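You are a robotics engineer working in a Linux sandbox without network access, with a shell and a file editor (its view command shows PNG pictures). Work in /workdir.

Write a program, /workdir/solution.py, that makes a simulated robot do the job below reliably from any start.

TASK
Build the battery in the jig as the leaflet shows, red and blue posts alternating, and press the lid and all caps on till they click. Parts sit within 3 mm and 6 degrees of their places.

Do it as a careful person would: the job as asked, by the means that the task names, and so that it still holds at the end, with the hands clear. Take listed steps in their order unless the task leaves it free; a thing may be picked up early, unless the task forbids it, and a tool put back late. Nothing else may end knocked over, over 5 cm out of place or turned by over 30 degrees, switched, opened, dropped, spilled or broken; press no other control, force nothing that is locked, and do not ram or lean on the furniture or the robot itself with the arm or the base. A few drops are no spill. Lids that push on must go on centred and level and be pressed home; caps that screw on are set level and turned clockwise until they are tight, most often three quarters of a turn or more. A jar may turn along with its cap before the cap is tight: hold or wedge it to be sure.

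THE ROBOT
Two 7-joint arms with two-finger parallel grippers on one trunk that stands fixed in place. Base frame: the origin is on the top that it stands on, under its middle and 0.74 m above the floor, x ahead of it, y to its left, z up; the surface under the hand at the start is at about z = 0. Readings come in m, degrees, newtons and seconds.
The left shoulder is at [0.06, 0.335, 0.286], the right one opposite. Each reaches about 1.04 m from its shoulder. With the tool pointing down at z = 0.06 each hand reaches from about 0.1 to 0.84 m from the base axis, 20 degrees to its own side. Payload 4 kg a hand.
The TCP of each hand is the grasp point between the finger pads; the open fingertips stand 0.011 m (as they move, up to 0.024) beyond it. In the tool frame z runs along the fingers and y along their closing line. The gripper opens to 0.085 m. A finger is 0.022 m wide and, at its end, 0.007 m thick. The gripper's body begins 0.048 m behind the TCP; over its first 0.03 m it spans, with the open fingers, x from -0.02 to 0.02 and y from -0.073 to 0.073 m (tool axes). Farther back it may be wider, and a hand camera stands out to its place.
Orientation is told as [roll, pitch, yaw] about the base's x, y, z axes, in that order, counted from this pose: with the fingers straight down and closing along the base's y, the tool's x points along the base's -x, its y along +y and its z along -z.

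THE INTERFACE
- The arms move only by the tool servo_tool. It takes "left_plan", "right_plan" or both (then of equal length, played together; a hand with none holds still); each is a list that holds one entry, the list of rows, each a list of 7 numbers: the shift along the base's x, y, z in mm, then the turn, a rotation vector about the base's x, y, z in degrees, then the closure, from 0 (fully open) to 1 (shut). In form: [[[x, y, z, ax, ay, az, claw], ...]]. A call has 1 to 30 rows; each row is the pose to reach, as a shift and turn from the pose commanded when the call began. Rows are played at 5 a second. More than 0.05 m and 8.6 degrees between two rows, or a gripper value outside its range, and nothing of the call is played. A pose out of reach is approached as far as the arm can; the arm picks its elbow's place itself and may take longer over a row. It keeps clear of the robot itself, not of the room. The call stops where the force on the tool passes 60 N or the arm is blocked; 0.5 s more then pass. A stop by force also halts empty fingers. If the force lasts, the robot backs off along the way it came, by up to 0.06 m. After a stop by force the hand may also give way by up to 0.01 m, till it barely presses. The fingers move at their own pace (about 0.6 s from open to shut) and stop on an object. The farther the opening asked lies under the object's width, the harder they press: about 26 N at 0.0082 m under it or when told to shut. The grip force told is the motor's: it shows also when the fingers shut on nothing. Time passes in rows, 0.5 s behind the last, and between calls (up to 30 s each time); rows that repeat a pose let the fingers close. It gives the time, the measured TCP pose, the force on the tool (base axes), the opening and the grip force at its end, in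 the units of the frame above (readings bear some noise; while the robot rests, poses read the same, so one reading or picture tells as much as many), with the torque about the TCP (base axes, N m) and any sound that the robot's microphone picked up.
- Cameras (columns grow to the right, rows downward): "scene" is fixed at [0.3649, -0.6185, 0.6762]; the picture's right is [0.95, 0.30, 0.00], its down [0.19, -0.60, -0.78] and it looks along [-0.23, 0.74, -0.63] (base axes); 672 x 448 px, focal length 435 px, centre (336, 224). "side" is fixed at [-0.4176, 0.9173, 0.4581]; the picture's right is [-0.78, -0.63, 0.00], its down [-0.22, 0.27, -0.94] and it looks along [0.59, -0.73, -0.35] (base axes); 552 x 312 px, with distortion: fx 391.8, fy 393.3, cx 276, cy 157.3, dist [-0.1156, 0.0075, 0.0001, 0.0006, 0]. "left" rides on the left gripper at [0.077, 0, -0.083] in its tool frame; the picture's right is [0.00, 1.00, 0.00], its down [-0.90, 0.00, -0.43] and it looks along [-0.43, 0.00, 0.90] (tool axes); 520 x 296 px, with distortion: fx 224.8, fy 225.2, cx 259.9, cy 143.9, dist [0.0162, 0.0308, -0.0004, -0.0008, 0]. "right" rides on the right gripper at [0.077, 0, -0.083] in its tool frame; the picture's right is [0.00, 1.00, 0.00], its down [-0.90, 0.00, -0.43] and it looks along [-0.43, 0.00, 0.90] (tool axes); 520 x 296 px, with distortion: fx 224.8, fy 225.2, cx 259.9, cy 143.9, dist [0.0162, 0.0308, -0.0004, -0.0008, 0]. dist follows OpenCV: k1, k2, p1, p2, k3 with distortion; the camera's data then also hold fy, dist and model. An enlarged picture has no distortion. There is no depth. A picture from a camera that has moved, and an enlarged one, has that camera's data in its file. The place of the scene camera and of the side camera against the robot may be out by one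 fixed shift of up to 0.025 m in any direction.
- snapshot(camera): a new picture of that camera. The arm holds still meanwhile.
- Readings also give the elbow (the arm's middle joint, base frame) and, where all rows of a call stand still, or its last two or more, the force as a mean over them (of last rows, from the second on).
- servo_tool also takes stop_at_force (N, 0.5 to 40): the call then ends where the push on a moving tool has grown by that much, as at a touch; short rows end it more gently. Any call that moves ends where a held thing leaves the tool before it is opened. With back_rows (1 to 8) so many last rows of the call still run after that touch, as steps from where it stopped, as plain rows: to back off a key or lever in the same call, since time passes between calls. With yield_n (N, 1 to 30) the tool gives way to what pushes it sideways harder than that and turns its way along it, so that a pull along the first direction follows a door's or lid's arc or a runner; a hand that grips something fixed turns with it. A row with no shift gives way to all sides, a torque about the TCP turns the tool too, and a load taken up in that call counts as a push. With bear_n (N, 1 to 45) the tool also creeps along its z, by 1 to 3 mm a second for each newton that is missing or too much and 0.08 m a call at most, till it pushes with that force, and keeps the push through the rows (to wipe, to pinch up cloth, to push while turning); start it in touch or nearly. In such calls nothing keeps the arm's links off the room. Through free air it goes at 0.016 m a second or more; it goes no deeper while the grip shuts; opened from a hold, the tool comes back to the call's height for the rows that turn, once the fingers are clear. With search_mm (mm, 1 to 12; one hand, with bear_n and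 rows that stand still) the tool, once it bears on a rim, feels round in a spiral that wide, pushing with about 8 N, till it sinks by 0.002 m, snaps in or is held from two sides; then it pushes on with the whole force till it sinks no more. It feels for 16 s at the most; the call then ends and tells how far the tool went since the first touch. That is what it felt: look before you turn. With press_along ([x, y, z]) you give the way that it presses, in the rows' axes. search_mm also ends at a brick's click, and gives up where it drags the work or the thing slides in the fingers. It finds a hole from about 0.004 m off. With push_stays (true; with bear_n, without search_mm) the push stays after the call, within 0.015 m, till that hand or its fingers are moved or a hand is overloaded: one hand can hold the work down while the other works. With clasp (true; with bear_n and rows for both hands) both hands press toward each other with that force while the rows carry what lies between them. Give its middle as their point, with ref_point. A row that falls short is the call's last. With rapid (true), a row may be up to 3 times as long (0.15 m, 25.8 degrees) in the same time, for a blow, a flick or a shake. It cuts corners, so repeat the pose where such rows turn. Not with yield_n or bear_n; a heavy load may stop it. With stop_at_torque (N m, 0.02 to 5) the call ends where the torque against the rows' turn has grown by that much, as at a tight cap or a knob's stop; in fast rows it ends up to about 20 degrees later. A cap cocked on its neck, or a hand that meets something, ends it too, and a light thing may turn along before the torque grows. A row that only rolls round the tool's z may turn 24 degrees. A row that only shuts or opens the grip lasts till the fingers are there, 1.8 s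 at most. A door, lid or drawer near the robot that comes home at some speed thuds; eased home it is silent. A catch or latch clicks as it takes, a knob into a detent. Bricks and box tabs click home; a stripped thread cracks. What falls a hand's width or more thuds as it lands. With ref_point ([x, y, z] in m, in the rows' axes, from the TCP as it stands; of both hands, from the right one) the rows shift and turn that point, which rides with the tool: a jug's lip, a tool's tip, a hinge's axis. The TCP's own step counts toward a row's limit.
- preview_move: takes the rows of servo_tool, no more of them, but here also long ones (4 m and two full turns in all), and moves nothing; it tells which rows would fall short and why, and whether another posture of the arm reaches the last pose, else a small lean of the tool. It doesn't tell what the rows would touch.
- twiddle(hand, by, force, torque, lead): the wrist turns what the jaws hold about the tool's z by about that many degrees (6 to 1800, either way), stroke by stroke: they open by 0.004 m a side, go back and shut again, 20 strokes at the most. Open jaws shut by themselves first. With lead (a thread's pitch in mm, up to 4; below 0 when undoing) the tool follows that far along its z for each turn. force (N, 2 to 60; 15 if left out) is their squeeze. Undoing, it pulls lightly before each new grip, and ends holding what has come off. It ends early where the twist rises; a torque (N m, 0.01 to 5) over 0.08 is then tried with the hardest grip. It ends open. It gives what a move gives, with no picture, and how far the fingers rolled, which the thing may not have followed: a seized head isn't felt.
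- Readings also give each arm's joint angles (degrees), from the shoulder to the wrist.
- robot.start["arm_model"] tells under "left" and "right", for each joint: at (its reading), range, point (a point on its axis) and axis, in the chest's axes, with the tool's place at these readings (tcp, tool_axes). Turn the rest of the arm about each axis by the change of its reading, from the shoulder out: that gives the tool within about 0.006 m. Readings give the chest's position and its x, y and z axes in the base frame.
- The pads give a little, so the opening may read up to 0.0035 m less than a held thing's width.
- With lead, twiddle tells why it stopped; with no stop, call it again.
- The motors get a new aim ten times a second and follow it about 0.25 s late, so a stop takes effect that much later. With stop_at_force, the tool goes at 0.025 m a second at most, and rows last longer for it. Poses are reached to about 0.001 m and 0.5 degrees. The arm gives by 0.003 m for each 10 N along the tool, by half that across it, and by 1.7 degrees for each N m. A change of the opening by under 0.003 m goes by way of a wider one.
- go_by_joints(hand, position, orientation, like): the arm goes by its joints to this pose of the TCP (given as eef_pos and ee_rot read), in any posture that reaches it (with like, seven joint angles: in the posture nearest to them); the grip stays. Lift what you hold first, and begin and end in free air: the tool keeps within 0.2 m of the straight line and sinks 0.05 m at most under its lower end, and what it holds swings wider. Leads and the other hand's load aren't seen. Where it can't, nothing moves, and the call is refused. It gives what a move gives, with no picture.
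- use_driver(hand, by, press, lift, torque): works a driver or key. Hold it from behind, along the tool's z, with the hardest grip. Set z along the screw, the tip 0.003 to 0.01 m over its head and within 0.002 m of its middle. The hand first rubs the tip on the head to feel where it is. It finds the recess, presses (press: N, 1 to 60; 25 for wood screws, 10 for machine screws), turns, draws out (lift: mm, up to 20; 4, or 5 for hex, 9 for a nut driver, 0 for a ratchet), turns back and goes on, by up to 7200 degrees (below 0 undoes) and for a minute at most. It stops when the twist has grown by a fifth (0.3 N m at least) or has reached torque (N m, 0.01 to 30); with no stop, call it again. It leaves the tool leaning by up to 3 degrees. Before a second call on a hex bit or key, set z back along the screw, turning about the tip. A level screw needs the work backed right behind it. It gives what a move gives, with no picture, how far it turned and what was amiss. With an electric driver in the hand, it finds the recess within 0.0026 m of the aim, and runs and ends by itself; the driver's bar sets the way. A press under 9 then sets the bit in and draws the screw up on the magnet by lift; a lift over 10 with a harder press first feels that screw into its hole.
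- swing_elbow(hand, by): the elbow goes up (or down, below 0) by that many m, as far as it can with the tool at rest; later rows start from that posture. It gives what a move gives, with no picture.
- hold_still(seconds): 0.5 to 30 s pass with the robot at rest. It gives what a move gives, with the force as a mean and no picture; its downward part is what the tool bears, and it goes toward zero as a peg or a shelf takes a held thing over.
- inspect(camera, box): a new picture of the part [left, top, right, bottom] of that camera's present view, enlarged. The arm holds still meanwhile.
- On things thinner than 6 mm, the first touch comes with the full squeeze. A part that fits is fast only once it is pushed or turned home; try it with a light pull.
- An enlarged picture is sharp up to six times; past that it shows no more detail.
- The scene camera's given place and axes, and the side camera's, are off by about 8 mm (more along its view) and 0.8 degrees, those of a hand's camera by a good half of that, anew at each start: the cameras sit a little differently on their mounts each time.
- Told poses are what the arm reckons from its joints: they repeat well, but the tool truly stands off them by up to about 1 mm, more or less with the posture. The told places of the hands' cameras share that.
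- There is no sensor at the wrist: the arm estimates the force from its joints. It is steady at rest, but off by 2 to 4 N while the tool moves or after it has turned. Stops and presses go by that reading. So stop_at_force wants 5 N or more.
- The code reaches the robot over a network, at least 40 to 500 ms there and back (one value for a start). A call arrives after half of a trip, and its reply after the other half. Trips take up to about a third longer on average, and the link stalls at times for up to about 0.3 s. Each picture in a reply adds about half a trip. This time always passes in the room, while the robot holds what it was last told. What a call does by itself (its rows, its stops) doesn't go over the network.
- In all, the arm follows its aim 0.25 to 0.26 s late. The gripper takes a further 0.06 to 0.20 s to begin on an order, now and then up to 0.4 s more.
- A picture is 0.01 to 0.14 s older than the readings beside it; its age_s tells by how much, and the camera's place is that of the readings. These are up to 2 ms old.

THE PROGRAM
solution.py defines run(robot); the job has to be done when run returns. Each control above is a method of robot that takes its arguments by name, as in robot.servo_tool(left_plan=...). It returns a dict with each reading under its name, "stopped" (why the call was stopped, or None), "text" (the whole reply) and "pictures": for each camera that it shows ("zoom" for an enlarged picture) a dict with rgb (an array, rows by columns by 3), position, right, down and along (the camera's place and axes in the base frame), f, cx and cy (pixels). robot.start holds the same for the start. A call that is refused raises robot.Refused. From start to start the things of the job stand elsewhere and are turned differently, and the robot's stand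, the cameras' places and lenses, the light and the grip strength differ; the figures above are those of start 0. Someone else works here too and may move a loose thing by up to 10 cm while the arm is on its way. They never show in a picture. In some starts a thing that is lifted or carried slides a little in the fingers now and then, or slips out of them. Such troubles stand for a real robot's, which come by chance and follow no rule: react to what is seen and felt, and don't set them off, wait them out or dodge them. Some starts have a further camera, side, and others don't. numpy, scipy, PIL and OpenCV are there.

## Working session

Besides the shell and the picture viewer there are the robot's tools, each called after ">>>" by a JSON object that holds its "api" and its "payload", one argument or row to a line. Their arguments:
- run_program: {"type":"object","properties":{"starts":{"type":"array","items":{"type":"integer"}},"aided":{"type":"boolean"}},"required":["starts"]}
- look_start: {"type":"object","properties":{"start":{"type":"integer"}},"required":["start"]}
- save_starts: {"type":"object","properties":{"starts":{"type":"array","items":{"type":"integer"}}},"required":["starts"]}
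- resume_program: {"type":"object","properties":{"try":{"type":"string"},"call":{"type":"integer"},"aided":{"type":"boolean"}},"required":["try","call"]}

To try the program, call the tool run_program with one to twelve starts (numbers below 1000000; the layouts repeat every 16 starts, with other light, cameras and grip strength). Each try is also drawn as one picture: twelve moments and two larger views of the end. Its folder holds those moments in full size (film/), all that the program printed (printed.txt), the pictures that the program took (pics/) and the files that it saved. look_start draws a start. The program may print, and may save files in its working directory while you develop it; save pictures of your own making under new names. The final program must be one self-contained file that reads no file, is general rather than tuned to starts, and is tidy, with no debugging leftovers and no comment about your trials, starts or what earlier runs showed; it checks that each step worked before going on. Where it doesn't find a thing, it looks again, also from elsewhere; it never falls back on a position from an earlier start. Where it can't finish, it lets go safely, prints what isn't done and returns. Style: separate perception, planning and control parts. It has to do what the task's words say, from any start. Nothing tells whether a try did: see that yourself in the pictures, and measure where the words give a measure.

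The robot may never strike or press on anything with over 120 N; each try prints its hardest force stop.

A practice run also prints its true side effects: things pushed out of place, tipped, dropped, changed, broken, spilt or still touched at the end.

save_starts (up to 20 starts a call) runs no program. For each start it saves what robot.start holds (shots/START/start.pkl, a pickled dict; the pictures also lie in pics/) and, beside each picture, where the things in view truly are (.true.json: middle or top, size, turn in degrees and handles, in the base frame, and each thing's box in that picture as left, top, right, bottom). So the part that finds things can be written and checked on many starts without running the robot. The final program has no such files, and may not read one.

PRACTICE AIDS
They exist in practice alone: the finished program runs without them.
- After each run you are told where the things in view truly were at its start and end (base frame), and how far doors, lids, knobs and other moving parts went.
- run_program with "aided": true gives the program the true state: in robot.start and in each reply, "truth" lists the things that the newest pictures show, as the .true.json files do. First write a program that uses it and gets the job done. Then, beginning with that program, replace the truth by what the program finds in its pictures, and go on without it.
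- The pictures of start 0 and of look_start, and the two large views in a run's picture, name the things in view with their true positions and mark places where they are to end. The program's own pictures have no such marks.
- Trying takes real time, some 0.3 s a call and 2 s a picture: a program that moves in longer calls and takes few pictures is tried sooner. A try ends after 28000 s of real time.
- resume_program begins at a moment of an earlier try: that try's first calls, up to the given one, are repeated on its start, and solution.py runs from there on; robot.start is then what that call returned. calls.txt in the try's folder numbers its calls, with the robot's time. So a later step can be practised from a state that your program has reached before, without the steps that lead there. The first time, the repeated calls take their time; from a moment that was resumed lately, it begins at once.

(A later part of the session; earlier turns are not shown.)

```bash
cd /workdir; cat src/d_planning.py
```

```text
# ======================================================================================================
# Planning
# ======================================================================================================

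class Chain:
    """One arm with its elbow at the top. Its own hand does not enter the guard round its column.

    A posture lists azimuth, shoulder, elbow, twist, bend and roll.
    """

    UPPER, FORE, HAND = 0.4208, 0.3143, 0.3095
    LOW = np.array([-165, 2, 15, -120, 12, -184])
    HIGH = np.array([165, 115, 142, 120, 112, 184])
    PACE = np.array([30, 30, 40, 45, 45, 45])

    def __init__(self, shoulder):
        self.shoulder = shoulder
        self.outward = np.sign(shoulder[1])
        self.column, self.guard = (placed(frame(shoulder * [1, 1, 0]), boxes) for boxes in (COLUMN, COLUMN_GUARD))
        stations = itertools.product(range(-112, 113, 14), (0.22, 0.32, 0.42, 0.52, 0.62), (0.16, 0.25, 0.35), (0, 25),
                                     range(-150, 151, 60))
        lattice = self.hovering(*np.array(list(stations)).T)
        self.viewpoints = lattice[self.slack(self.posture(lattice)) > 10]

    def hovering(self, azimuth, radius, height, lean=0.0, roll=0.0):
        """Tool poses round the arm's base; without a roll the camera is on the outer side."""
        return (frame(self.shoulder * [1, 1, 0]) @ turn('z', azimuth) @ shift(radius, 0, height)
                @ turn('z', roll) @ turn('x', 180) @ turn('y', lean))

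    def parked(self, roll=0.0):
        return self.hovering(60 * self.outward, 0.46, 0.35, roll=roll)

    def posture(self, tool, near_roll=0.0):
        wrist = tool[..., :3, 3] - self.HAND * tool[..., :3, 2] - self.shoulder
        fold = (norm(wrist) ** 2 - self.UPPER ** 2 - self.FORE ** 2) / (2 * self.UPPER * self.FORE)
        elbow = np.arccos(np.clip(fold, -1, 1))
        shoulder = (np.arctan2(norm(wrist[..., :2]), wrist[..., 2])
                    - np.arctan2(self.FORE * np.sin(elbow), self.UPPER + self.FORE * np.cos(elbow)))
        azimuth = np.arctan2(wrist[..., 1], wrist[..., 0])
        hand = turn('y', -np.degrees(shoulder + elbow)) @ turn('z', -np.degrees(azimuth)) @ tool
        twist = np.arctan2(hand[..., 1, 2], hand[..., 0, 2])
        bend = np.arccos(np.clip(hand[..., 2, 2], -1, 1))
        roll = np.radians(near_roll + wrap(np.degrees(np.arctan2(-hand[..., 2, 1], hand[..., 2, 0])) - near_roll))
        return np.degrees(np.stack([azimuth, shoulder, elbow, twist, bend, roll], -1))

    def forward(self, posture):
        """The elbow's place and the tool's pose."""
        azimuth, shoulder, elbow, twist, bend, roll = np.moveaxis(posture, -1, 0)
        upper = frame(self.shoulder) @ turn('z', azimuth) @ turn('y', shoulder) @ shift(z=self.UPPER)
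        fore = upper @ turn('y', elbow) @ shift(z=self.FORE)
        tool = fore @ turn('z', twist) @ turn('y', bend) @ shift(z=self.HAND) @ turn('z', roll + 180)
        return upper[..., :3, 3], tool

    def slack(self, posture):
        return np.minimum(posture - self.LOW, self.HIGH - posture).min(-1)

    def seconds(self, a, b):
        return norm((a - b) / self.PACE)

    def links(self, elbow, tool):
        wrist = tool[..., :3, 3] - self.HAND * tool[..., :3, 2]
        return together(rod(self.shoulder, elbow, 0.06), rod(elbow, wrist, 0.052))

    def body(self, tool, hand, elbow=None):
        elbow = self.forward(self.posture(tool))[0] if elbow is None else elbow
        return np.concatenate([self.column, self.links(elbow, tool), placed(tool, hand)])


class Space:
    """The room that one arm has among the obstacles, with its posture and the poses at which it has failed."""

    ROOMY = 0.035
    CRUISE = (0.07, 0.14)

    def __init__(self, chain, obstacles, hazards, now, shunned):
        self.chain, self.obstacles, self.hazards, self.now, self.shunned = chain, obstacles, hazards, now, shunned

    def clearance(self, tools, hand, far, slack=0.0):
        """How far the arm keeps from everything at each tool pose; below zero where it cannot be."""
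        postures = self.chain.posture(tools)
        hand = placed(tools, hand)
        links = self.chain.links(self.chain.forward(postures)[0], tools)
        least = np.where(self.chain.slack(postures) > slack, bounds(hand)[0][..., 2].min(1), -1.0)
        able = least > 0
        least[able] = np.minimum(gaps(hand[able], np.concatenate([self.obstacles, self.chain.guard]), far),
                                 gaps(links[able], self.obstacles, far))
        return least

    def shunning(self, tools):
        """For each tool pose a cost for the arm's failures near it."""
        failed = np.reshape(self.shunned, (-1, 1, 4, 4))
        return 8 * np.maximum(1 - distance(tools, failed) / 0.1 - turn_between(tools, failed) / 30, 0).sum(0)

    def leg(self, a, b, step):
        return self.chain.forward(np.linspace(a, b, int(np.abs(b - a).max() / step) + 3))[1]

    def leg_cost(self, a, b, hand, allowed):
        tools = self.leg(a, b, 2.0)[1:-1]
        clear = self.clearance(tools, hand, self.ROOMY, -np.inf)
        if clear.min() < allowed:
            return np.inf
        boxes = placed(tools, hand)
        height, load = bounds(boxes)[0][..., 2].min(1), boxes[:, len(OPEN_HAND):]
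        risk = 25 * (1 - clear / self.ROOMY) ** 2 + 8 * np.maximum(1 - height / self.CRUISE[0], 0)
        if load.size:
            risk += 30 * np.maximum(height - self.CRUISE[1], 0) + 6 * (gaps(load, self.hazards, MM) < 0)
        return 0.2 + self.chain.seconds(a, b) * (1 + risk.mean())

    def waypoints(self, posture):
        """Postures over one end of a way, and high ones all round the arm's base."""
        chain, end = self.chain, self.chain.forward(posture)[1]
        away = unit((end[:3, 3] - chain.shoulder) * [1, 1, 0])
        poses = [moved(end, up * UP + out * away)
                 for up in (0.0, 0.04, 0.09, 0.16, 0.26) for out in (-0.07, 0.0, 0.07) if up or out]
        poses += [end @ shift(z=-back) for back in (0.05, 0.11, 0.17)]
        for radius, height in ((0.32, 0.2), (0.33, 0.25), (0.38, 0.36)):
            poses += list(chain.hovering(np.arange(-100, 101, 25), radius, height, roll=-posture[5]))
        postures = chain.posture(np.array(poses), posture[5])
        return postures[chain.slack(postures) > min(chain.slack(posture) - 3, 0)]

    def explore(self, ends, hand, allowed):
        """Postures along some clear way between two, found by growing a tree from each; none if these do not meet."""
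        chain, random, trees = self.chain, np.random.default_rng(0), [[[end]] for end in ends]
        for _ in range(1500):
            aim = trees[0][random.integers(len(trees[0]))][-1] + random.normal(0, random.uniform(3, 50), 6)
            aim = np.clip(aim, chain.LOW, chain.HIGH)
            for tree in trees:
                branch = tree[chain.seconds(np.array([branch[-1] for branch in tree]), aim).argmin()]
                postures = np.linspace(branch[-1], aim, int(np.abs(aim - branch[-1]).max() / 0.7) + 3)
                wanted = np.minimum(allowed + 0.01 * chain.seconds(postures, branch[0]), 0.008)
                clear = self.clearance(chain.forward(postures)[1], hand, 0.01, -np.inf) > wanted
                aim = postures[-1 if clear.all() else int(0.7 * clear.argmin())]
                tree.append([*branch, aim])
            if clear.all():
                return np.array(trees[0][-1][1:] + trees[1][-1][1:])
            trees.reverse()
        return np.zeros((0, 6))

    def cheapest(self, nodes, hand, allowed):
        """The best way from the first posture to the second by way of the others, or None."""
        costs = 0.2 + self.chain.seconds(nodes[:, None], nodes[None])
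        known = set()
        while True:
            total, towards = dijkstra(costs, indices=1, return_predecessors=True)
            if not np.isfinite(total[0]):
                return None
            legs = [(0, towards[0])]
            while legs[-1][1] != 1:
                legs.append((legs[-1][1], towards[legs[-1][1]]))
            if known.issuperset(legs):
                return np.concatenate([self.leg(nodes[a], nodes[b], 0.15) for a, b in legs])
            for a, b in set(legs) - known:
                costs[a, b] = costs[b, a] = self.leg_cost(nodes[a], nodes[b], hand, allowed)
                known |= {(a, b), (b, a)}

    def route(self, goal, hand):
        """Closely spaced tool poses along a clear way, or None."""
        ends = [self.now, self.chain.posture(goal)]
        nodes = np.concatenate([ends, *map(self.waypoints, ends)])
        clear = self.clearance(self.chain.forward(nodes)[1], hand, self.ROOMY, -np.inf)
        allowed = np.clip(clear[:2].min() - MM, -0.02, 0)
        nodes = nodes[(clear > 0) | (np.arange(len(nodes)) < 2)]
        way = self.cheapest(nodes, hand, allowed)
        if way is None and clear[:2].min() > allowed:
            return self.cheapest(np.concatenate([nodes, self.explore(ends, hand, allowed)]), hand, allowed)
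        return way


# ---- Where to look from -------------------------------------------------------------------------------

@dataclass(eq=False)
class Target:
    """A place that is to be seen from several sides; a camera that is named is to be turned well between views.

    A lead is a target at a coloured spot, which may belong to a part of some kinds.
    """

    point: np.ndarray
    radius: float
    wanted: int = 3
    camera: Camera = None
    spot: Spot = None
    kinds: list = None
    views: list = field(default_factory=list)

    def worth(self, camera, lenses):
        sight = lenses[:, :3, 3] - self.point
        novelty = np.full(len(lenses), float(self.camera in (None, camera)))
        for view in self.views:
            novelty = np.minimum(novelty, turn_between(lenses, view.pose) / 110 if self.camera
                                 else angle_between(sight, view.eye - self.point) / 35)
        return (novelty > 0.45) * (angle_between(sight, UP) < 55) * (novelty * np.minimum(0.33 / norm(sight), 1)) ** 2


def best_viewpoint(space, camera, targets, boxes):
    """The value and the tool pose of the arm's best next view, and the targets that it shows."""
    chain, points = space.chain, np.array([target.point for target in targets])
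    tools, lenses = chain.viewpoints, camera.lens(chain.viewpoints)
    pixels, depth = camera.pixels(tools, points)
    margin = (np.array([target.radius for target in targets]) * 0.8 * camera.focal / depth)[..., None]
    gains = np.stack([target.worth(camera, lenses) for target in targets], 1)
    gains *= space.shunning(tools)[:, None] == 0
    gains *= ((pixels > margin) & (pixels < camera.size * [1, 0.72] - margin)).all(-1)
    efforts = 4 + chain.seconds(chain.posture(tools), space.now)
    probes = (points[:, None] + np.array([[0, 0, 8], [7, 0, 4], [-7, 0, 4], [0, 7, 4], [0, -7, 4]]) * MM).reshape(-1, 3)
    best = (0.0, None, [])
    for tried, k in enumerate(np.argsort(-gains.sum(1) / efforts)):
        if gains[k].sum() / efforts[k] <= best[0] * (1 + tried / 200):
            break
        hiding = np.concatenate([boxes, chain.body(tools[k], FINGERS)])
        share = 1 - blocked(probes, lenses[k, :3, 3], hiding).any(0).reshape(len(points), -1).mean(1)
        gain = gains[k] * (share > 0.7) * share ** 5
        if gain.sum() / efforts[k] > best[0] and space.clearance(tools[[k]], OPEN_HAND, 0.03)[0] > 0.02:
            best = (gain.sum() / efforts[k], tools[k], [t for t, g in zip(targets, gain) if g > 0.3 * gain.max()])
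    return best


# ---- How to hold a part, and where to take it ---------------------------------------------------------

BACK = shift(z=-0.05)
HOVER, LEAST_LIFT = 0.02, 0.006
SPARES = np.array([6, 4.5, 3, 1.5]) * MM


@dataclass
class Grips:
    """Ways to hold a part: the tool's poses in the part's frame, with the fingers' widths and the costs."""

    poses: np.ndarray
    widths: np.ndarray
    costs: np.ndarray = 0.0


@functools.cache
def grips_for(kind, step=15):
    """The grips that put enough of the pads on a part and keep the rest of the hand off it."""
    spin, lean, flip, side, depth = np.array(list(itertools.product(
        range(0, 15, step) if kind.round else [0], range(-180, 180, step), [0] if len(kind.spins) > 1 else [0, 180],
        (0, -4, 4, -8, 8), (-1, 1, 3.5, 8)))).T
    found = []
    for pinch in kind.pinches:
        tip = fingertip(pinch.width)
        tools = turn('y', 180 + lean) @ turn('z', flip) @ shift(side * MM, 0, depth * MM - tip)
        patch = np.mgrid[-1:1:9j, 0:1, -1:1:15j].reshape(3, -1).T * [pinch.patch[0], 0, pinch.patch[1]] * MM
        x, _, z = ((patch - tools[:, None, :3, 3]) @ tools[:, :3, :3]).T
        covered = ((np.abs(x) < 10 * MM) & (z < tip - 0.5 * MM)).mean(0)
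        tools = turn('z', spin) @ pinch.pose @ tools
        hands = placed(tools @ shift(z=1.5 * MM), hand_boxes(pinch.width + 5 * MM, 0.0))
        good = (covered > 0.3) & (gaps(hands, kind.boxes, MM) > 0)
        costs = pinch.cost - 4 * np.log(covered + 1e-9) + 0.05 * np.abs(side)
        found.append((tools[good], np.full(good.sum(), pinch.width), costs[good]))
    return Grips(*map(np.concatenate, zip(*found)))


def pokes(point, leans):
    """The ways to set the shut fingertips down on a point."""
    yaw, lean, roll = np.array(list(itertools.product(range(0, 360, 15), leans, range(0, 360, 90)))).T
    tools = turn('z', yaw) @ turn('x', 180 + lean) @ turn('z', roll)
    touching = np.sign(-tools[:, 2, :3].round(3)) * [8 * MM, 7 * MM, fingertip(0)]
    return Grips(moved(tools @ frame(-touching), point + MM * UP), np.zeros(len(tools)), lean / 5)


def finger_spare(space, tool, width):
    """How far the fingers can open on each side of a part."""
    clear = space.clearance(np.array([tool] * len(SPARES)), hand_boxes(width, SPARES), 1.5 * MM)
    return SPARES[np.argmax(clear > clear[-1] - 0.2 * MM)]


def slight_change(space, planned, tool, width):
    """Whether a corrected tool pose is near the planned one and still leaves room for the wrist."""
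    room = space.clearance(np.array([tool, tool @ BACK]), hand_boxes(width, 0.0)[len(FINGERS):], MM, -5)
    return distance(planned, tool) < 7 * MM and turn_between(planned, tool) < 8 and room.min() > -4 * MM


def needed_lift(kind, pose):
    return LEAST_LIFT if kind.lowest(pose) < MM else kind.rise + HOVER


def free_lift(space, tool, hand, part):
    """How far the hand is to take a part straight up."""
    lifts = np.linspace(needed_lift(part.kind, part.pose), part.kind.rise + HOVER, 6)
    clear = space.clearance(moved(tool, lifts[:, None] * UP), hand, 6 * MM)
    return lifts[np.argmin(np.r_[clear > clear[0] - 0.5 * MM, False]) - 1]


def rate(space, kind, pose, grips):
    """For each grip the cost of taking or leaving a part at a pose, and the tool's best pose for that."""
    chain, every = space.chain, pose @ kind.spins[:, None] @ grips.poses
    spin, grip = np.nonzero(every[..., 2, 2] < -0.2)
    for retreat, lift in ((np.eye(4), 0), (BACK, 0), (np.eye(4), needed_lift(kind, pose))):
        free = space.clearance(moved(every[spin, grip] @ retreat, lift * UP),
                               hand_boxes(grips.widths, SPARES[-1])[grip], 0.1 * MM) > 0
        spin, grip = spin[free], grip[free]
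    tools, wide = every[spin, grip], hand_boxes(grips.widths, SPARES[1])[grip]
    postures, hands = chain.posture(tools), placed(tools, wide)
    overhang = norm((apply(pose, kind.shape.middle) - (tools @ shift(z=0.02))[:, :3, 3])[:, :2])
    costs = np.full(every.shape[:2], np.inf)
    costs[spin, grip] = (
        1.2 * (angle_between(tools[:, :3, 2], -UP) / 45) ** 2
        + (angle_between(tools[:, :3, 2] - 0.6 * tools[:, :3, 0], -UP) / 65) ** 4
        + 3 * np.maximum(1 - chain.slack(postures) / 12, 0) ** 2
        + 0.08 * chain.seconds(postures, space.now)
        + 2.5 * (gaps(hands[:, :len(FINGERS)], space.obstacles, 0.1 * MM) < 0)
        + 2 * (1 - gaps(hands[:, len(FINGERS):], space.obstacles, 0.008) / 0.008)
        + 2 * (1 - gaps(hands[:, -1:], space.obstacles, 0.04) / 0.04) ** 2
        + 4 * (1 - gaps(hands, chain.guard, 0.008) / 0.008) ** 2
        + 0.3 * np.maximum(-chain.outward * postures[:, 0] - 115, 0)
        + 300 * np.maximum(overhang - 0.015, 0)
        + space.shunning(tools))
    return costs.min(0), every[costs.argmin(0), np.arange(len(grips.poses))]


def roomy_places(kind, bench, spaces):
    """Places of the bench where a part can be set down, by either arm or both."""
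    known = np.array(bench.haunts)
    x, y = np.mgrid[0.1:0.5:0.02, known[:, 1].min():known[:, 1].max():0.02].reshape(2, -1)
    points = np.c_[x, y, 0 * x]
    obstacles = np.concatenate([spaces[0].obstacles, spaces[0].chain.column])
    funnel = together(rod(points, points + 0.03 * UP, 0.0), rod(points + 0.13 * UP, points + 0.2 * UP, 0.06))
    room = np.minimum(gaps(funnel[:, :1], obstacles, 0.07), gaps(funnel[:, 1:], obstacles, 0.07))
    awkward = np.array([np.maximum(np.abs(norm((points - space.chain.shoulder)[:, :2]) - 0.4) - 0.08, 0) ** 2
                        for space in spaces])
    best = {np.argmax(room - cost) for cost in (*awkward, awkward.max(0))}
    return [points[k] for k in sorted(best) if room[k] > kind.shape.radius / 2]


def resting_poses(kind, bench, spaces):
    """The poses in which a part can be set down for a new grip."""
    poses = np.array([level(point + 4 * MM * UP, yaw) @ rest
                      for point in roomy_places(kind, bench, spaces) for rest in kind.rests
                      for yaw in ([0] if kind.round and abs(rest[2, 2]) > 0.9 else range(0, 360, 45))])
    poses = poses.reshape(-1, 4, 4)
    return poses[gaps(placed(poses, kind.boxes), spaces[0].obstacles, 4 * MM) > 3 * MM]


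@dataclass
class Move:
    """One arm's next visit: the tool's pose there, and the fingers' width on the part."""

    cost: float
    arm: int = None
    tool: np.ndarray = None
    width: float = None
    part: Thing = None


def best_move(spaces, part, grips, onward=lambda space, grips: 0.0):
    """The cheapest grip on a part as it lies, given what the grips of an arm will cost from then on."""
    moves = [Move(np.inf)]
    for arm, space in enumerate(spaces):
        costs, tools = rate(space, part.kind, part.pose, grips)
        able = np.isfinite(costs)
        if able.any():
            costs, widths = (costs + grips.costs)[able], grips.widths[able]
            costs += onward(space, Grips(grips.poses[able], widths))
            moves.append(Move(costs.min(), arm, tools[able][costs.argmin()], widths[costs.argmin()], part))
    return min(moves, key=lambda move: move.cost)


def best_press(spaces, part):
    """The cheapest way to press a part home."""
    return best_move(spaces, part, pokes(np.multiply(part.kind.button, MM), (0, 10, 20)))


def ranked_slides(spaces, part):
    """The shifts by which a part is free to slide, each with a cost for how cramped the part then lies."""
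    obstacles = np.concatenate([spaces[0].obstacles, spaces[0].chain.column])
    for slide in 0.04 * ALL_ROUND[:, :3, 0]:
        poses = moved(part.pose, np.linspace(0, 1, 5)[:, None] * slide + 2 * MM * UP)
        clear = gaps(placed(poses, part.kind.boxes), obstacles, 0.1 * MM)
        if clear.min() > clear[0] - MM:
            end = part.middle + slide
            room = sum(gaps(rod(end + up * UP, end + (up + MM) * UP, 0.0)[None, None], obstacles, 0.04 + up / 2)[0]
                       for up in (0, 0.04, 0.1))
            grip = best_move(spaces, Thing(part.kind, moved(part.pose, slide)), grips_for(part.kind))
            yield slide, min(grip.cost, 25) - 150 * room


def best_drag(spaces, part):
    """The cheapest way to slide a part towards the open under a fingertip: the move, and the shift."""
    top = np.r_[part.middle[:2], 2 * part.middle[2] - part.kind.lowest(part.pose)]
    offers = [(Move(np.inf), None)]
    for ahead, (slide, cramped) in itertools.product((0, 4, 8), ranked_slides(spaces, part)):
        ways = pokes(top + ahead * MM * unit(slide), range(0, 79, 6))
        for arm, space in enumerate(spaces):
            able = np.ones(len(ways.poses), bool)
            for retreat, share in itertools.product((np.eye(4), BACK), (0, 0.5, 1)):
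                able[able] = space.clearance(moved(ways.poses[able] @ retreat, share * slide), SHUT_HAND, MM) > 0
            seconds = space.chain.seconds(space.chain.posture(ways.poses), space.now)
            costs = np.where(able, ways.costs + seconds + space.shunning(ways.poses) + cramped + 3 * ahead, np.inf)
            offers.append((Move(costs.min(), arm, ways.poses[costs.argmin()], 0.0, part), slide))
    return min(offers, key=lambda offer: offer[0].cost)


class Ways:
    """The cheapest ways to bring parts of a kind to the first of some poses, if need be by way of the others."""

    NEW_GRIP = 3.0

    def __init__(self, kind, poses, spaces):
        self.kind, self.poses, self.remaining = kind, poses, np.zeros(1)
        if len(poses) > 1:
            grips = grips_for(kind)
            tables = np.array([[rate(space, kind, pose, grips)[0] for space in spaces] for pose in poses])
            carries = np.array([(table + tables + grips.costs).min((1, 2)) for table in tables])
            self.remaining = dijkstra(carries + self.NEW_GRIP, indices=0)

    def onward(self, space, grips):
        return np.min([rate(space, self.kind, pose, grips)[0] + remaining
                       for pose, remaining in zip(self.poses, self.remaining) if np.isfinite(remaining)], axis=0)

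    def places(self, space, hold, width):
        """For a held part and each pose: the cost of leaving it there, the pose's number, and the tool's pose."""
        grip = Grips(inverse(hold)[None], np.array([width]))
        offers = []
        for k, pose in enumerate(self.poses):
            (cost,), (tool,) = rate(space, self.kind, moved(pose, 2 * MM * UP), grip)
            offers.append((cost + self.remaining[k], k, moved(tool, -2 * MM * UP)))
        return offers
```

```bash
cd /workdir; cat src/e_control.py
```

```text
# ======================================================================================================
# Control
# ======================================================================================================

FINGERS_DOWN = np.diag([-1.0, 1.0, -1.0])
EMPTY = 1.2 * MM
CLICKS = {'snap': 1, 'click': 1, 'pop': -1}


class Trouble(Exception):
    """A step did not go as planned."""


class Lost(Trouble):
    """A part is not where it was believed to be."""

    def __init__(self, part, how):
        super().__init__(f'a {part.kind.name} {how}')
        self.part = part


class Arm:
    """The motions and readings of one arm. Its strain is how far the commanded place lies beyond the measured one."""

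    def __init__(self, robot, side):
        self.robot, self.side = robot, side
        axes = robot.start['arm_model'][side]['point']
        self.chain = Chain(np.add(robot.start['chest position'], [*axes[0][:2], axes[1][2]]))
        self.opening = OPEN
        self.load, self.hold = None, None
        self.shunned, self.clicks = [], 0
        self.read(robot.start)
        self.camera = Camera(robot.start['pictures'][side], self.tool)

    def read(self, reply):
        position, angles, elbow, self.joints, self.force, self.width = (
            reply[f'{self.side}_{name}']
            for name in ('eef_pos', 'ee_rot', 'elbow', 'joint angles', 'ft_force', 'grip_width'))
        self.tool = frame(position, Rotation.from_euler('xyz', angles, degrees=True).as_matrix() @ FINGERS_DOWN)
        self.elbow, self.strain = np.array(elbow), np.zeros(3)
        self.clicks += sum(value * str(reply.get('heard')).count(sound) for sound, value in CLICKS.items())
        return reply

    @property
    def posture(self):
        return self.chain.posture(self.tool, self.chain.outward * self.joints[6] / 2)

    def hand(self):
        """The boxes of the hand and of what it holds, in the tool's frame."""
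        boxes = hand_boxes(min(self.width, OPEN), 0.0)
        return np.concatenate([boxes, placed(self.hold, self.load.kind.boxes)]) if self.load else boxes

    def body(self, pieces=None):
        return self.chain.body(self.tool, self.hand()[:pieces], self.elbow)

    def play(self, poses, **options):
        turns = Rotation.from_matrix(poses[:, :3, :3] @ self.tool[:3, :3].T).as_rotvec(degrees=True)
        closure = max(1 - self.opening / OPEN, 0)
        rows = np.c_[(poses[:, :3, 3] - self.tool[:3, 3] - self.strain) / MM, turns, np.full(len(poses), closure)]
        try:
            reply = self.read(self.robot.servo_tool(**{f'{self.side}_plan': [rows.tolist()]}, **options))
        except self.robot.Refused as refusal:
            raise Trouble(f'the {self.side} arm did not move: {refusal}') from refusal
        if 'stop_at_force' in options and not reply['stopped'] and norm(self.force) > 10:
            self.strain = poses[-1, :3, 3] - self.tool[:3, 3]
        if self.load and 'left the tool' in str(reply['stopped']):
            self.read(self.robot.hold_still(seconds=0.5))
        if self.load:
            self.load.pose = self.tool @ self.hold
            if self.width < EMPTY:
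                part, self.load = self.load, None
                raise Lost(part, 'has slipped out of the fingers')
        return reply

    def follow(self, way):
        """Moves along closely spaced poses, with a gentle start and end."""
        stride = 0.035 if self.load else 0.044
        effort = np.r_[0, np.cumsum(np.maximum(distance(way[1:], way[:-1]) / stride,
                                               turn_between(way[1:], way[:-1]) / 7.5) + 1e-9)]
        ends = np.linspace(0, effort[-1], int(effort[-1] / 22) + 2)
        for first, last in zip(ends, ends[1:]):
            count = int(last - first) + 1
            marks = first + (last - first) * np.r_[(np.arange(count) + 0.5) / count, 1, 1]
            reply = self.play(way[np.minimum(np.searchsorted(effort, marks), len(way) - 1)])
            if reply['stopped'] or 'out of reach' in reply['text']:
                raise Trouble(f"the {self.side} arm was held up: {reply['stopped'] or 'out of reach'}")
            if last < ends[-1]:
                self.raise_elbow()

    def glide(self, pose):
        self.follow(between(self.tool, pose, np.linspace(0, 1, 200)))

    def feel(self, *poses, force=6.0, then_down=0.0):
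        """Moves slowly through some poses, and on downwards more slowly still. Tells whether a touch ended that."""
        rows = []
        for a, b in zip((self.tool, *poses), poses):
            count = min(int(distance(a, b) / (5 * MM) + turn_between(a, b) / 4) + 1, 16 // len(poses))
            rows += list(between(a, b, np.arange(1, count + 1) / count))
        last = rows[-1] if rows else self.tool
        rows += [moved(last, -down * UP) for down in np.linspace(0, then_down, int(then_down / (1.6 * MM)) + 2)[1:]]
        reply = self.play(np.array(rows), stop_at_force=force)
        if 'out of reach' in reply['text']:
            raise Trouble(f'the {self.side} arm cannot reach that far')
        return bool(reply['stopped'])

    def push(self, force):
        """Bears down, from a touch, so slowly that the force (N) is hardly overshot."""
        depths = np.linspace(0, 0.012 + 0.4 * MM * force, 31)[1:, None]
        self.play(moved(self.tool, -depths * UP), stop_at_force=min(force, 40))

    def feel_round(self, force):
        """Bears down and feels round for the hole or the post."""
        self.play(np.array([self.tool] * 3), bear_n=force, search_mm=4, press_along=[0, 0, -1])

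    def set_fingers(self, opening):
        self.opening = opening
        self.play(np.array([self.tool] * 2))

    def let_go(self, opening):
        self.load = None
        self.set_fingers(opening)

    def set_down(self):
        """Lowers what the hand holds till it bears, lets go of it and draws back."""
        while not self.feel(moved(self.tool, -0.06 * UP)):
            if self.tool[2, 3] < 0:
                raise Trouble('there is nothing to set the part down on')
        self.let_go(self.width + 0.015)
        self.glide(self.tool @ BACK @ BACK)

    def raise_elbow(self, beyond=30):
        """Brings the elbow back to the top where it has wandered."""
        if abs(self.joints[2]) > beyond and self.posture[1] > 8:
            with contextlib.suppress(self.robot.Refused):
                self.read(self.robot.swing_elbow(hand=self.side, by=0.3))

    def unwind(self, pose):
        """Goes by the joints to the standard posture for a pose."""
        posture, sense = self.chain.posture(pose), self.chain.outward
        like = np.insert(posture * [-sense, 1, 1, sense, 1, sense], 2, 0.0)
        angles = Rotation.from_matrix(pose[:3, :3] @ FINGERS_DOWN).as_euler('xyz', degrees=True)
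        self.read(self.robot.go_by_joints(hand=self.side, position=pose[:3, 3].tolist(),
                                          orientation=angles.tolist(), like=like.tolist()))

    def picture(self, point=None, radius=None):
        """The hand camera's whole view, or the part of it round a point."""
        half = middle = self.camera.size / 2
        if point is not None:
            (pixel,), (depth,) = self.camera.pixels(self.tool, point[None])
            ratio = norm(point - self.camera.lens(self.tool)[:3, 3]) / depth
            half = middle * np.clip(radius * ratio * self.camera.focal / depth / middle[1], 1 / 6, 1)
            middle = np.clip(pixel, half, self.camera.size - half)
        corners = np.rint(np.r_[middle - half, middle + half]).astype(int)
        return self.robot.inspect(camera=self.side, box=corners.tolist())['pictures']['zoom']


class Pilot:
    """Moves the two arms round the things on the bench and round each other."""

    HIGH = 0.36

    def __init__(self, robot, bench):
        self.robot, self.bench = robot, bench
        self.arms = [Arm(robot, 'left'), Arm(robot, 'right')]
        self.busy = self.arms[0]

    @property
    def clicks(self):
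        """How many parts have been heard to click home and not to come loose again."""
        return sum(arm.clicks for arm in self.arms)

    def other(self, arm):
        return self.arms[arm is self.arms[0]]

    def space(self, arm, *without, parked=True):
        """The arm's room, with the other arm parked or as it stands."""
        other = self.other(arm)
        berth = other.chain.parked()
        body = other.chain.body(berth, OPEN_HAND) if parked and distance(other.tool, berth) > 0.01 else other.body()
        obstacles = np.concatenate([self.bench.boxes(arm.load, other.load, *without), self.bench.fence(), body])
        return Space(arm.chain, obstacles, self.bench.hazards(), arm.posture, arm.shunned)

    def spaces(self, *without):
        return [self.space(arm, *without) for arm in self.arms]

    def get_ready(self):
        """Raises the hands, drawing in an outstretched arm, and brings the arms into the standard posture."""
        for arm in self.arms:
            inward = unit((arm.chain.shoulder - arm.tool[:3, 3]) * [1, 1, 0]) * (arm.posture[2] < 60)
            if (rise := self.HIGH - arm.tool[2, 3]) > 0:
                with contextlib.suppress(Trouble):
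                    arm.glide(moved(arm.tool, rise * (UP + inward)))
            if arm.joints[1] > 0:
                arm.raise_elbow()
        for arm in self.arms:
            for most_roll in (120, 60, 0):
                if abs(arm.joints[2]) > 30 or arm.chain.slack(arm.posture) < 0:
                    with contextlib.suppress(self.robot.Refused):
                        arm.unwind(arm.chain.parked(-arm.chain.outward * np.clip(arm.joints[6], -most_roll, most_roll)))

    def go(self, arm, goal):
        for last_try in (False, True):
            way = self.space(arm, parked=False).route(goal, arm.hand())
            if way is None and arm.tool[2, 3] < self.HIGH / 2:
                arm.feel(arm.tool @ BACK)
            if way is None:
                raise Trouble(f'the {arm.side} arm finds no way')
            try:
                arm.follow(way)
                return arm.raise_elbow()
            except Trouble as trouble:
                if last_try or 'out of reach' not in str(trouble):
                    raise
                arm.raise_elbow(beyond=5)

    def park(self, arm):
        goal = arm.chain.parked(-np.clip(arm.posture[5], -150, 150))
        if distance(arm.tool, goal) > 0.01:
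            self.go(arm, goal)

    def travel(self, arm, goal):
        """Takes an arm to a pose; the other one first parks if it is anywhere near the way."""
        chain, other = arm.chain, self.other(arm)
        elbows, tools = chain.forward(np.linspace(arm.posture, chain.posture(goal), 12))
        swept = np.concatenate([chain.links(elbows, tools), placed(tools, arm.hand())], 1)
        if gaps(swept, other.body()[len(COLUMN):], 0.15).min() < 0.15:
            self.park(other)
        self.busy = arm
        self.go(arm, goal)

    def reach_viewpoint(self, arm, tool):
        """Takes an open hand to a pose. Tells whether it got there."""
        arm.opening = OPEN
        with contextlib.suppress(Trouble), self.visit(arm, tool, tool):
            return True
        return False

    @contextlib.contextmanager
    def visit(self, arm, tool, start):
        """Takes an arm to the start of its work at a tool pose. On trouble it draws back there and shuns that pose."""
        arrived = False
        try:
            self.travel(arm, start)
            arrived = True
            yield
        except Trouble as trouble:
            if not isinstance(trouble, Lost):
                arm.shunned.append(tool)
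            for _ in range(2):
                if arrived and distance(arm.tool, start) > 5 * MM:
                    arm.feel(start, force=30.0)
            raise

    def set_aside(self, arm):
        """Sets down a part, however it is held, at a roomy place if the arm gets to one. Gives the part."""
        part, space = arm.load, self.space(arm)
        tools = np.reshape([moved(ALL_ROUND @ frame(rotation=FINGERS_DOWN), point + 0.14 * UP)
                            for point in roomy_places(part.kind, self.bench, [space])], (-1, 4, 4))
        tools = tools[space.clearance(tools, arm.hand(), 0.02) > 0.01]
        with contextlib.suppress(Trouble):
            if len(tools):
                self.travel(arm, tools[arm.chain.seconds(arm.chain.posture(tools), space.now).argmin()])
        if arm.load:
            arm.set_down()
        return part

    def withdraw(self):
        """Sets down whatever is still held and takes the hands away."""
        for arm in sorted(self.arms, key=lambda arm: arm is not self.busy):
            with contextlib.suppress(Trouble, self.robot.Refused):
                if arm.load:
                    self.set_aside(arm)
            with contextlib.suppress(Trouble, self.robot.Refused):
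                self.park(arm)

    def look(self, arm, point=None, radius=None):
        robot = np.concatenate([arm.body(len(FINGERS)), self.other(arm).body()])
        return View(arm.picture(point, radius), arm.camera, arm.tool, robot)
```

```bash
cd /workdir; cat src/b_models.py
```

```text
# ======================================================================================================
# Models of the robot and of the things (sizes in mm)
# ======================================================================================================

OPEN = 0.085
COLUMN = together(rod(-0.05 * UP, 0.05 * UP, 0.044), rod(0.05 * UP, 0.22 * UP, 0.05), rod(0.27 * UP, 0.29 * UP, 0.06),
                  box((-80, 0), (-35, 35), (0, 75), 4))
COLUMN_GUARD = together(*COLUMN, rod(0.055 * UP, 0.29 * UP, 0.059))
MAST = together(rod(-0.05 * UP, 0.022 * UP, 0.052), box((-31, 31), (-31, 31), (0, 95), 5),
                box((-100, 77), (-28, 28), (96, 109), 4), rod(0.1 * UP, [-0.267, 0, 0.9], 0.026))


def fingertip(width):
    """How far the fingertips stand beyond the TCP at this opening."""
    return (np.sqrt(57.05 ** 2 - (width / MM / 2 - 5.1) ** 2) - 32.7) * MM


def hand_boxes(width, spare):
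    """The hand in the tool's frame, with fingers anywhere from this width to that much more on each side."""
    tip, inner = fingertip(width) / MM, width / MM / 2
    outer = inner + spare / MM
    knuckle = outer + 31
    linkage = np.maximum(knuckle, 69)
    fingers = [piece for s in (-1, 1) for piece in (
        box((-11, 11), (s * inner, s * (outer + 7.5)), (tip - 38, tip), 0.6),
        box((-11, 11), (s * inner, s * (outer + 13.5)), (tip - 42, tip - 6.5), 0.8),
        box((-18, 18), (s * inner, s * knuckle), (-90, tip - 42), 2))]
    return together(
        *fingers,
        box((-20, 20), (-(knuckle + linkage) / 2, (knuckle + linkage) / 2), (-90, tip - 56), 2),
        box((-20, 20), (-linkage, linkage), (-102, tip - 74), 3),
        box((-55, -35), (-17, 17), (-124, -82), 3),
        box((36, 100), (-14, 14), (-122, -79), 4),
        box((36, 73), (-42, 42), (-160, -138), 8),
        rod(-0.25 * UP, -0.118 * UP, 0.04),
        rod(-0.31 * UP, -0.26 * UP, 0.048))


def pads(width):
    """How the fingers look to the hand's camera."""
    tip, inner = fingertip(width) / MM, width / MM / 2
    corner = [(6.6 + 4.2 * np.cos(a), tip - 4.2 + 4.2 * np.sin(a)) for a in np.arange(7) * np.pi / 12]
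    side = [(10.8, tip - 37), *corner]
    pad = np.array([(s * x, inner + y, z) for x, z in side for s in (-1, 1) for y in (-0.1, 6.7)]) * MM
    return Shape([solid for s in (-1, 1) for solid in (
        Solid(pad * [1, s, 1], tint='black', creases=False, spacing=MM),
        block((-9, 9), (s * (inner + 2), s * (inner + 14)), (tip - 60, tip - 6), tint='black', spacing=None))])


OPEN_HAND, SHUT_HAND = hand_boxes(OPEN, 0.0), hand_boxes(0.0, 0.0)
FINGERS = OPEN_HAND[:6]


@dataclass
class Pinch:
    """Where pads can hold a part: the frame's y is the closing line, the patch its half size in x and z (mm)."""

    pose: np.ndarray
    width: float
    patch: tuple
    cost: float = 0.0


@dataclass(eq=False)
class Kind:
    """A sort of thing.

    Marks are its coloured spots, spins its symmetries and rests its poses on the bench. It is free of its seat
    when lifted by the rise. If it has a press (N), it clicks home under that, and the button is a place for it.
    """

    name: str
    shape: Shape
    boxes: np.ndarray = None
    count: int = 1
    marks: dict = field(default_factory=dict)
    pinches: list = field(default_factory=list)
    spins: np.ndarray = field(default_factory=lambda: turn('z', [0]))
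    rests: list = field(default_factory=list)
    rise: float = 0.0
    press: float = 0.0
    button: tuple = None

    def __post_init__(self):
        if self.boxes is None:
            self.boxes = together(*[box(*np.c_[solid.vertices.min(0), solid.vertices.max(0)] / MM)
                                    for solid in self.shape.solids])
        self.rests = [moved(rest, -self.lowest(rest) * UP) for rest in self.rests]

    def lowest(self, pose):
        return apply(pose, self.shape.vertices)[:, 2].min()

    @property
    def round(self):
        return len(self.spins) > 4


# In the case's frame the label faces -x and cell 1, at the red mark, lies towards +y.
CELL_Y = (2.5 - np.arange(6)) * 24.6
POST_X = 22.25
RACK_FLOOR, CELL_FLOOR = 6.0, 12.0
COLLAR_TOP = 73.0
LINK_SEAT, LID_SEAT = CELL_FLOOR + COLLAR_TOP + 5, 77.3
VENT_X, STRIP_TOP = 6.0, 38.8
TERMINAL_X, TERMINAL_SEAT = -30.0, 28.8
TERMINAL_Y = {'red': 61.5, 'blue': -61.5}
COARSE, FINE = {'spacing': 3 * MM}, {'spacing': 1.2 * MM}
ALL_ROUND = turn('z', np.arange(0, 360, 15))
FLIPS = np.array([np.eye(4), turn('x', 180), turn('y', 180), turn('z', 180)])

JIG = together(box((-70.5, 70.5), (-102.5, 102.5), (0, 8)),
               *[box((s * 43.4, s * 56), (-60, 60), (0, 25.5)) for s in (-1, 1)],
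               *[box((-30, 30), (s * 75.1, s * 87.7), (0, 25.5)) for s in (-1, 1)])

CASE = Kind(
    'case', Shape([block((-43.4, 43.4), (-75.1, 75.1), (8, 82), tint='green', creases=False, **COARSE)]),
    together(*[box((s * 40.8, s * 43.4), (-75.1, 75.1), (8, 82)) for s in (-1, 1)],
             *[box((-43.4, 43.4), (s * 72.5, s * 75.1), (8, 82)) for s in (-1, 1)],
             *[box((-41, 41), (y + 11, y + 13.6), (8, 80)) for y in CELL_Y[1:]], *JIG),
    marks={'red': (-43.4, 60.5, 62), 'blue': (-43.4, -60.5, 62)})

RACK_SLOT = Kind('rack', Shape([block((-58.5, 58.5), (-30, 30), (0, RACK_FLOOR), **COARSE)]
                               + [block((-38, 38), (s * 10.5, s * 15.5), (6, 16), **COARSE) for s in (-1, 1)]))

LINK_TRAY = Kind('link tray', Shape([block((-124.3, 124.3), (-33.7, 33.7), (0, 6), **COARSE)] + [
    block((-111.7, 111.7), (s * 15.6, s * 21.6), (6, 13.8), **COARSE) for s in (-1, 1)]))

CAP_TRAY = Kind('cap tray', Shape(
    [block((-53, 53), (-97.6, 97.6), (0, 6), **COARSE), block((-40.1, 40.1), (-38.6, 85.9), (6, 17), **COARSE),
     block((-40, 40), (-86.5, -55.8), (6, 16.8), **COARSE)],
    [rim(x, y, 17, 6.3, count=12) for x in (-27.6, 27.6) for y in (-24.5, 23.7, 71.9)]))

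SLOPE = turn('y', -60)
LEAFLET = Kind(
    'leaflet',
    Shape([block((1, 310), (-210, 210), (-1, 0), pose=SLOPE, spacing=12 * MM),
           block((18, 86), (-157.5, -43.5), (0, 0.1), pose=SLOPE, tint='black', creases=False)]),
    np.concatenate([placed(SLOPE, together(box((0, 310), (-210, 210), (-6, 0), 3))),
                    placed(shift(0.19) @ turn('y', -100), together(box((0, 250), (-135, 135), (0, 30), 5))),
                    together(box((0, 190), (-210, 210), (0, 3)))]),
    marks={'red': (15, -55.5, 26), 'blue': (15, -145, 26)}, rests=[np.eye(4)],
    pinches=[Pinch(SLOPE @ shift(x, y, -3 * MM) @ turn('x', 90), 9 * MM, (8, 8))
             for x in (0.05, 0.11, 0.2) for y in (-0.2, 0.2)])

GROUP = Kind(
    'plate group',
    Shape([block((-39, 39), (-9.85, 9.85), (0, 62.5), **COARSE)] + [
        solid for x, tint in ((-POST_X, 'red'), (POST_X, 'blue')) for solid in (
            block((x - 12.15, x + 12.15), (-10.1, 10.1), (63.7, 68.9), bevel=1, tint=tint),
            lathe([(6.55, 68.9), (6.55, COLLAR_TOP)], x, sides=20, tint=tint, creases=False),
            lathe([(4.05, COLLAR_TOP), (4.05, 84.7), (2.55, 87)], x, sides=20, creases=False))]),
    count=6, marks={'red': (-POST_X, 0, 69), 'blue': (POST_X, 0, 69)},
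    pinches=[Pinch(level([0, 0, 79.5 * MM], 90), 52.6 * MM, (1, 5.2)),
             Pinch(shift(z=50 * MM), 20.2 * MM, (11, 12), 1), Pinch(level([0, 0, 40 * MM], 90), 78 * MM, (8, 12), 6)],
    rests=[np.eye(4), *turn('x', [90, -90]), *turn('y', [90, -90])], rise=0.076)

LINK = Kind(
    'cell link',
    Shape([block((-20.5, 20.5), (-7.75, 7.75), (-5, 5), tint='yellow', **FINE)],
          [rim(x, 0, 5 * side, 5.37, side) for x in (-12.3, 12.3) for side in (-1, 1)]),
    count=5, marks={'yellow': (0, 0, 0)},
    pinches=[*[Pinch(shift(x * MM), 15.5 * MM, (9, 5), abs(x) / 5) for x in (0, -11, 11)],
             Pinch(turn('x', 90), 10 * MM, (7, 7.5), 1), Pinch(turn('z', 90), 41 * MM, (7.5, 5), 3)],
    spins=FLIPS, rests=[np.eye(4), turn('x', 90)], rise=0.018)

LID = Kind(
    'lid',
    Shape([block((-47.1, 47.1), (-78.7, 78.7), (0, 26.4), **COARSE),
           block((VENT_X - 13.65, VENT_X + 13.65), (-74.3, 74.3), (26.4, STRIP_TOP), **COARSE)] + [
        solid for tint, y in TERMINAL_Y.items() for solid in (
            lathe([(11, 26.4), (11, TERMINAL_SEAT)], TERMINAL_X, y, tint=tint, creases=False),
            lathe([(5, TERMINAL_SEAT), (5, 37.1), (4, 40)], TERMINAL_X, y, sides=20, creases=False))],
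        [rim(VENT_X, y, STRIP_TOP, 6.15) for y in CELL_Y]),
    together(box((-47.1, 47.1), (-78.7, 78.7), (20, 26.4)),
             box((VENT_X - 13.65, VENT_X + 13.65), (-74.3, 74.3), (26.4, STRIP_TOP)),
             *[box((TERMINAL_X - r, TERMINAL_X + r), (y - r, y + r), (26.4, top))
               for y in TERMINAL_Y.values() for r, top in ((11, TERMINAL_SEAT), (5, 40))],
             *[box((s * 40.8, s * 47.1), (-78.7, 78.7), (0, 20)) for s in (-1, 1)],
             *[box((-47.1, 47.1), (s * 72.4, s * 78.7), (0, 20)) for s in (-1, 1)]),
    marks={'dark': (0, 0, 13), **{tint: (TERMINAL_X, y, TERMINAL_SEAT) for tint, y in TERMINAL_Y.items()}},
    pinches=[Pinch(level(np.array([VENT_X, 0, 33]) * MM, 90), 27.6 * MM, (10, 5.8)),
             *[Pinch(turn('z', yaw) @ shift(0, y * MM, 11 * MM), 6.4 * MM, (10, 6))
               for yaw, y in ((0, 75.5), (90, 43.9), (180, 75.5), (270, 43.9))]],
    rests=turn('x', [0, 90, 180, 270]), rise=0.012, press=27, button=(-19, 0, 26.4))

VENT_CAP = Kind(
    'vent cap',
    Shape([lathe(profile, tint='yellow', creases=False, **FINE)
           for profile in ([(4, -11), (5.5, -8.5), (5.5, -1)], [(9, -1), (9, 9.7), (8, 11)])]),
    count=6, marks={'yellow': (0, 0, 2)}, pinches=[Pinch(shift(z=4.5 * MM), 18 * MM, (1.5, 5.2))],
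    spins=ALL_ROUND, rests=[np.eye(4), turn('y', 90), turn('y', 180)], rise=0.014, press=14, button=(0, 0, 11))

TERMINAL_CAP = {tint: Kind(
    f'{tint} terminal cap', Shape([lathe([(9.5, -8.5), (9.5, 4.1), (8, 8.5)], tint=tint, **FINE)]),
    marks={tint: (0, 0, 0)}, pinches=[Pinch(shift(z=-1.5 * MM), 19 * MM, (1.5, 5.5))],
    spins=ALL_ROUND, rests=[np.eye(4), turn('y', 90), turn('y', 180)], rise=0.015, press=14, button=(0, 0, 8.5))
    for tint in TERMINAL_Y}

LARGE_PARTS, SMALL_PARTS = [GROUP, LID], [LINK, VENT_CAP, *TERMINAL_CAP.values()]
PARTS = LARGE_PARTS + SMALL_PARTS


@dataclass
class Seat:
    """Where a part belongs, in the frame of the thing that carries it."""

    name: str
    kind: Kind
    base: Kind
    pose: np.ndarray


def leaflet_steps():
    """The seats in the order in which the leaflet fills them."""
    def seat(where, kind, base, position, yaw=0):
        return Seat(f'{kind.name} {where}'.strip(), kind, base, level(np.multiply(position, MM), yaw))

    odd_then_even = (0, 2, 4, 1, 3, 5)
    return [
        *[seat(f'in cell {k + 1}', GROUP, CASE, (0, CELL_Y[k], CELL_FLOOR), 180 * k) for k in odd_then_even],
        *[seat(f'{k + 1}-{k + 2}', LINK, CASE, (POST_X * (-1) ** k, CELL_Y[k:k + 2].mean(), LINK_SEAT), 90)
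          for k in odd_then_even[:-1]],
        seat('', LID, CASE, (0, 0, LID_SEAT)),
        *[seat(f'of cell {k + 1}', VENT_CAP, LID, (VENT_X, y, STRIP_TOP + 1)) for k, y in enumerate(CELL_Y)],
        *[seat('', TERMINAL_CAP[tint], LID, (TERMINAL_X, y, TERMINAL_SEAT + 8.5)) for tint, y in TERMINAL_Y.items()]]


@dataclass(eq=False)
class Thing:
    """A thing where it is believed to be, with the seat that it fills."""

    kind: Kind
    pose: np.ndarray
    seat: Seat = None

    @property
    def middle(self):
        return apply(self.pose, self.kind.shape.middle)

    def boxes(self):
        return placed(self.pose, self.kind.boxes)

    def within(self, place, sideways=3 * MM, upwards=3 * MM, degrees=6):
        own = inverse(place) @ self.pose
        turned = angle_between(own[:3, 2], UP) if self.kind.round else turn_between(own, self.kind.spins).min()
        return norm(own[:2, 3]) < sideways and own[2, 3] < upwards and turned < degrees

    def mark(self, tint):
        return apply(self.pose, np.multiply(self.kind.marks[tint], MM))


class Bench:
    """All that is known to be on the bench, and the haunts: the places where things of the job have been found."""

    def __init__(self):
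        self.things, self.haunts = [], []

    def add(self, kind, pose):
        self.things.append(Thing(kind, pose))
        if kind is not LEAFLET:
            self.haunts.append(pose[:3, 3])
        return self.things[-1]

    def all(self, kind):
        return [thing for thing in self.things if thing.kind is kind]

    def loose(self, *kinds):
        return [thing for thing in self.things if thing.kind in kinds and not thing.seat]

    def lacks(self, kind):
        return len(self.all(kind)) < kind.count

    def place_of(self, seat):
        return self.all(seat.base)[0].pose @ seat.pose

    def empty(self, seats):
        return [seat for seat in seats if not any(thing.seat is seat for thing in self.things)]

    def on_battery(self, part):
        x, y, _ = apply(inverse(self.all(CASE)[0].pose), part.middle) / MM
        return abs(x) < 48 and abs(y) < 80

    def in_sight(self, *without):
        """The things, but for those named and those under the lid."""
        covered = (GROUP, LINK) if any(lid.seat for lid in self.all(LID)) else ()
        return [thing for thing in self.things if thing not in without and thing.kind not in covered]

    def boxes(self, *without):
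        return np.concatenate([MAST] + [thing.boxes() for thing in self.in_sight(*without)])

    def screens(self, thing):
        """The boxes that may hide a thing."""
        return np.concatenate([self.boxes(thing), placed(thing.pose, JIG) if thing.kind is CASE else NOTHING])

    def backdrop(self, kind, *without):
        """The boxes of those pieces of parts that have the colours of a kind."""
        return np.array([piece for part in self.in_sight(*without) if part.kind in PARTS
                         for piece, solid in zip(part.boxes(), part.kind.shape.solids)
                         if solid.tint in kind.marks]).reshape(-1, 5, 4)

    def hazards(self):
        """Boxes behind the bench and over the leaflet, where a falling part would do harm."""
        behind, over = box((-900, -20), (-1500, 1500), (0, 900)), box((-30, 200), (-230, 230), (0, 900))
        return np.concatenate([[behind]] + [placed(leaflet.pose, over[None]) for leaflet in self.all(LEAFLET)])

    def fence(self):
        """Boxes over whatever else may stand away from the haunts: on the bench, behind the leaflet and overhead."""
        if self.lacks(LEAFLET):
            return together(box((250, 900), (-1500, 1500), (0, 300)), box((-500, 900), (-1500, 1500), (0, 120)),
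                            box((660, 900), (-1500, 1500), (0, 1500)))
        wall = bounds(self.all(LEAFLET)[0].boxes())[1][:, 0].max() / MM + 20
        x, y, _ = np.transpose(self.haunts) / MM
        strips = np.arange(-1200, 1200, 100)
        begins = np.where(np.abs(y - strips[:, None] - 50) < 270, x + 220, -500).max(1)
        around = together(box((wall, 1200), (-1500, 1500), (0, 900)), box((-1200, -600), (-1500, 1500), (0, 900)),
                          box((-1200, 1200), (-1500, 1500), (900, 1500)))
        return np.concatenate([box((begins, 900), (strips, strips + 100), (0, 110)), around])
```

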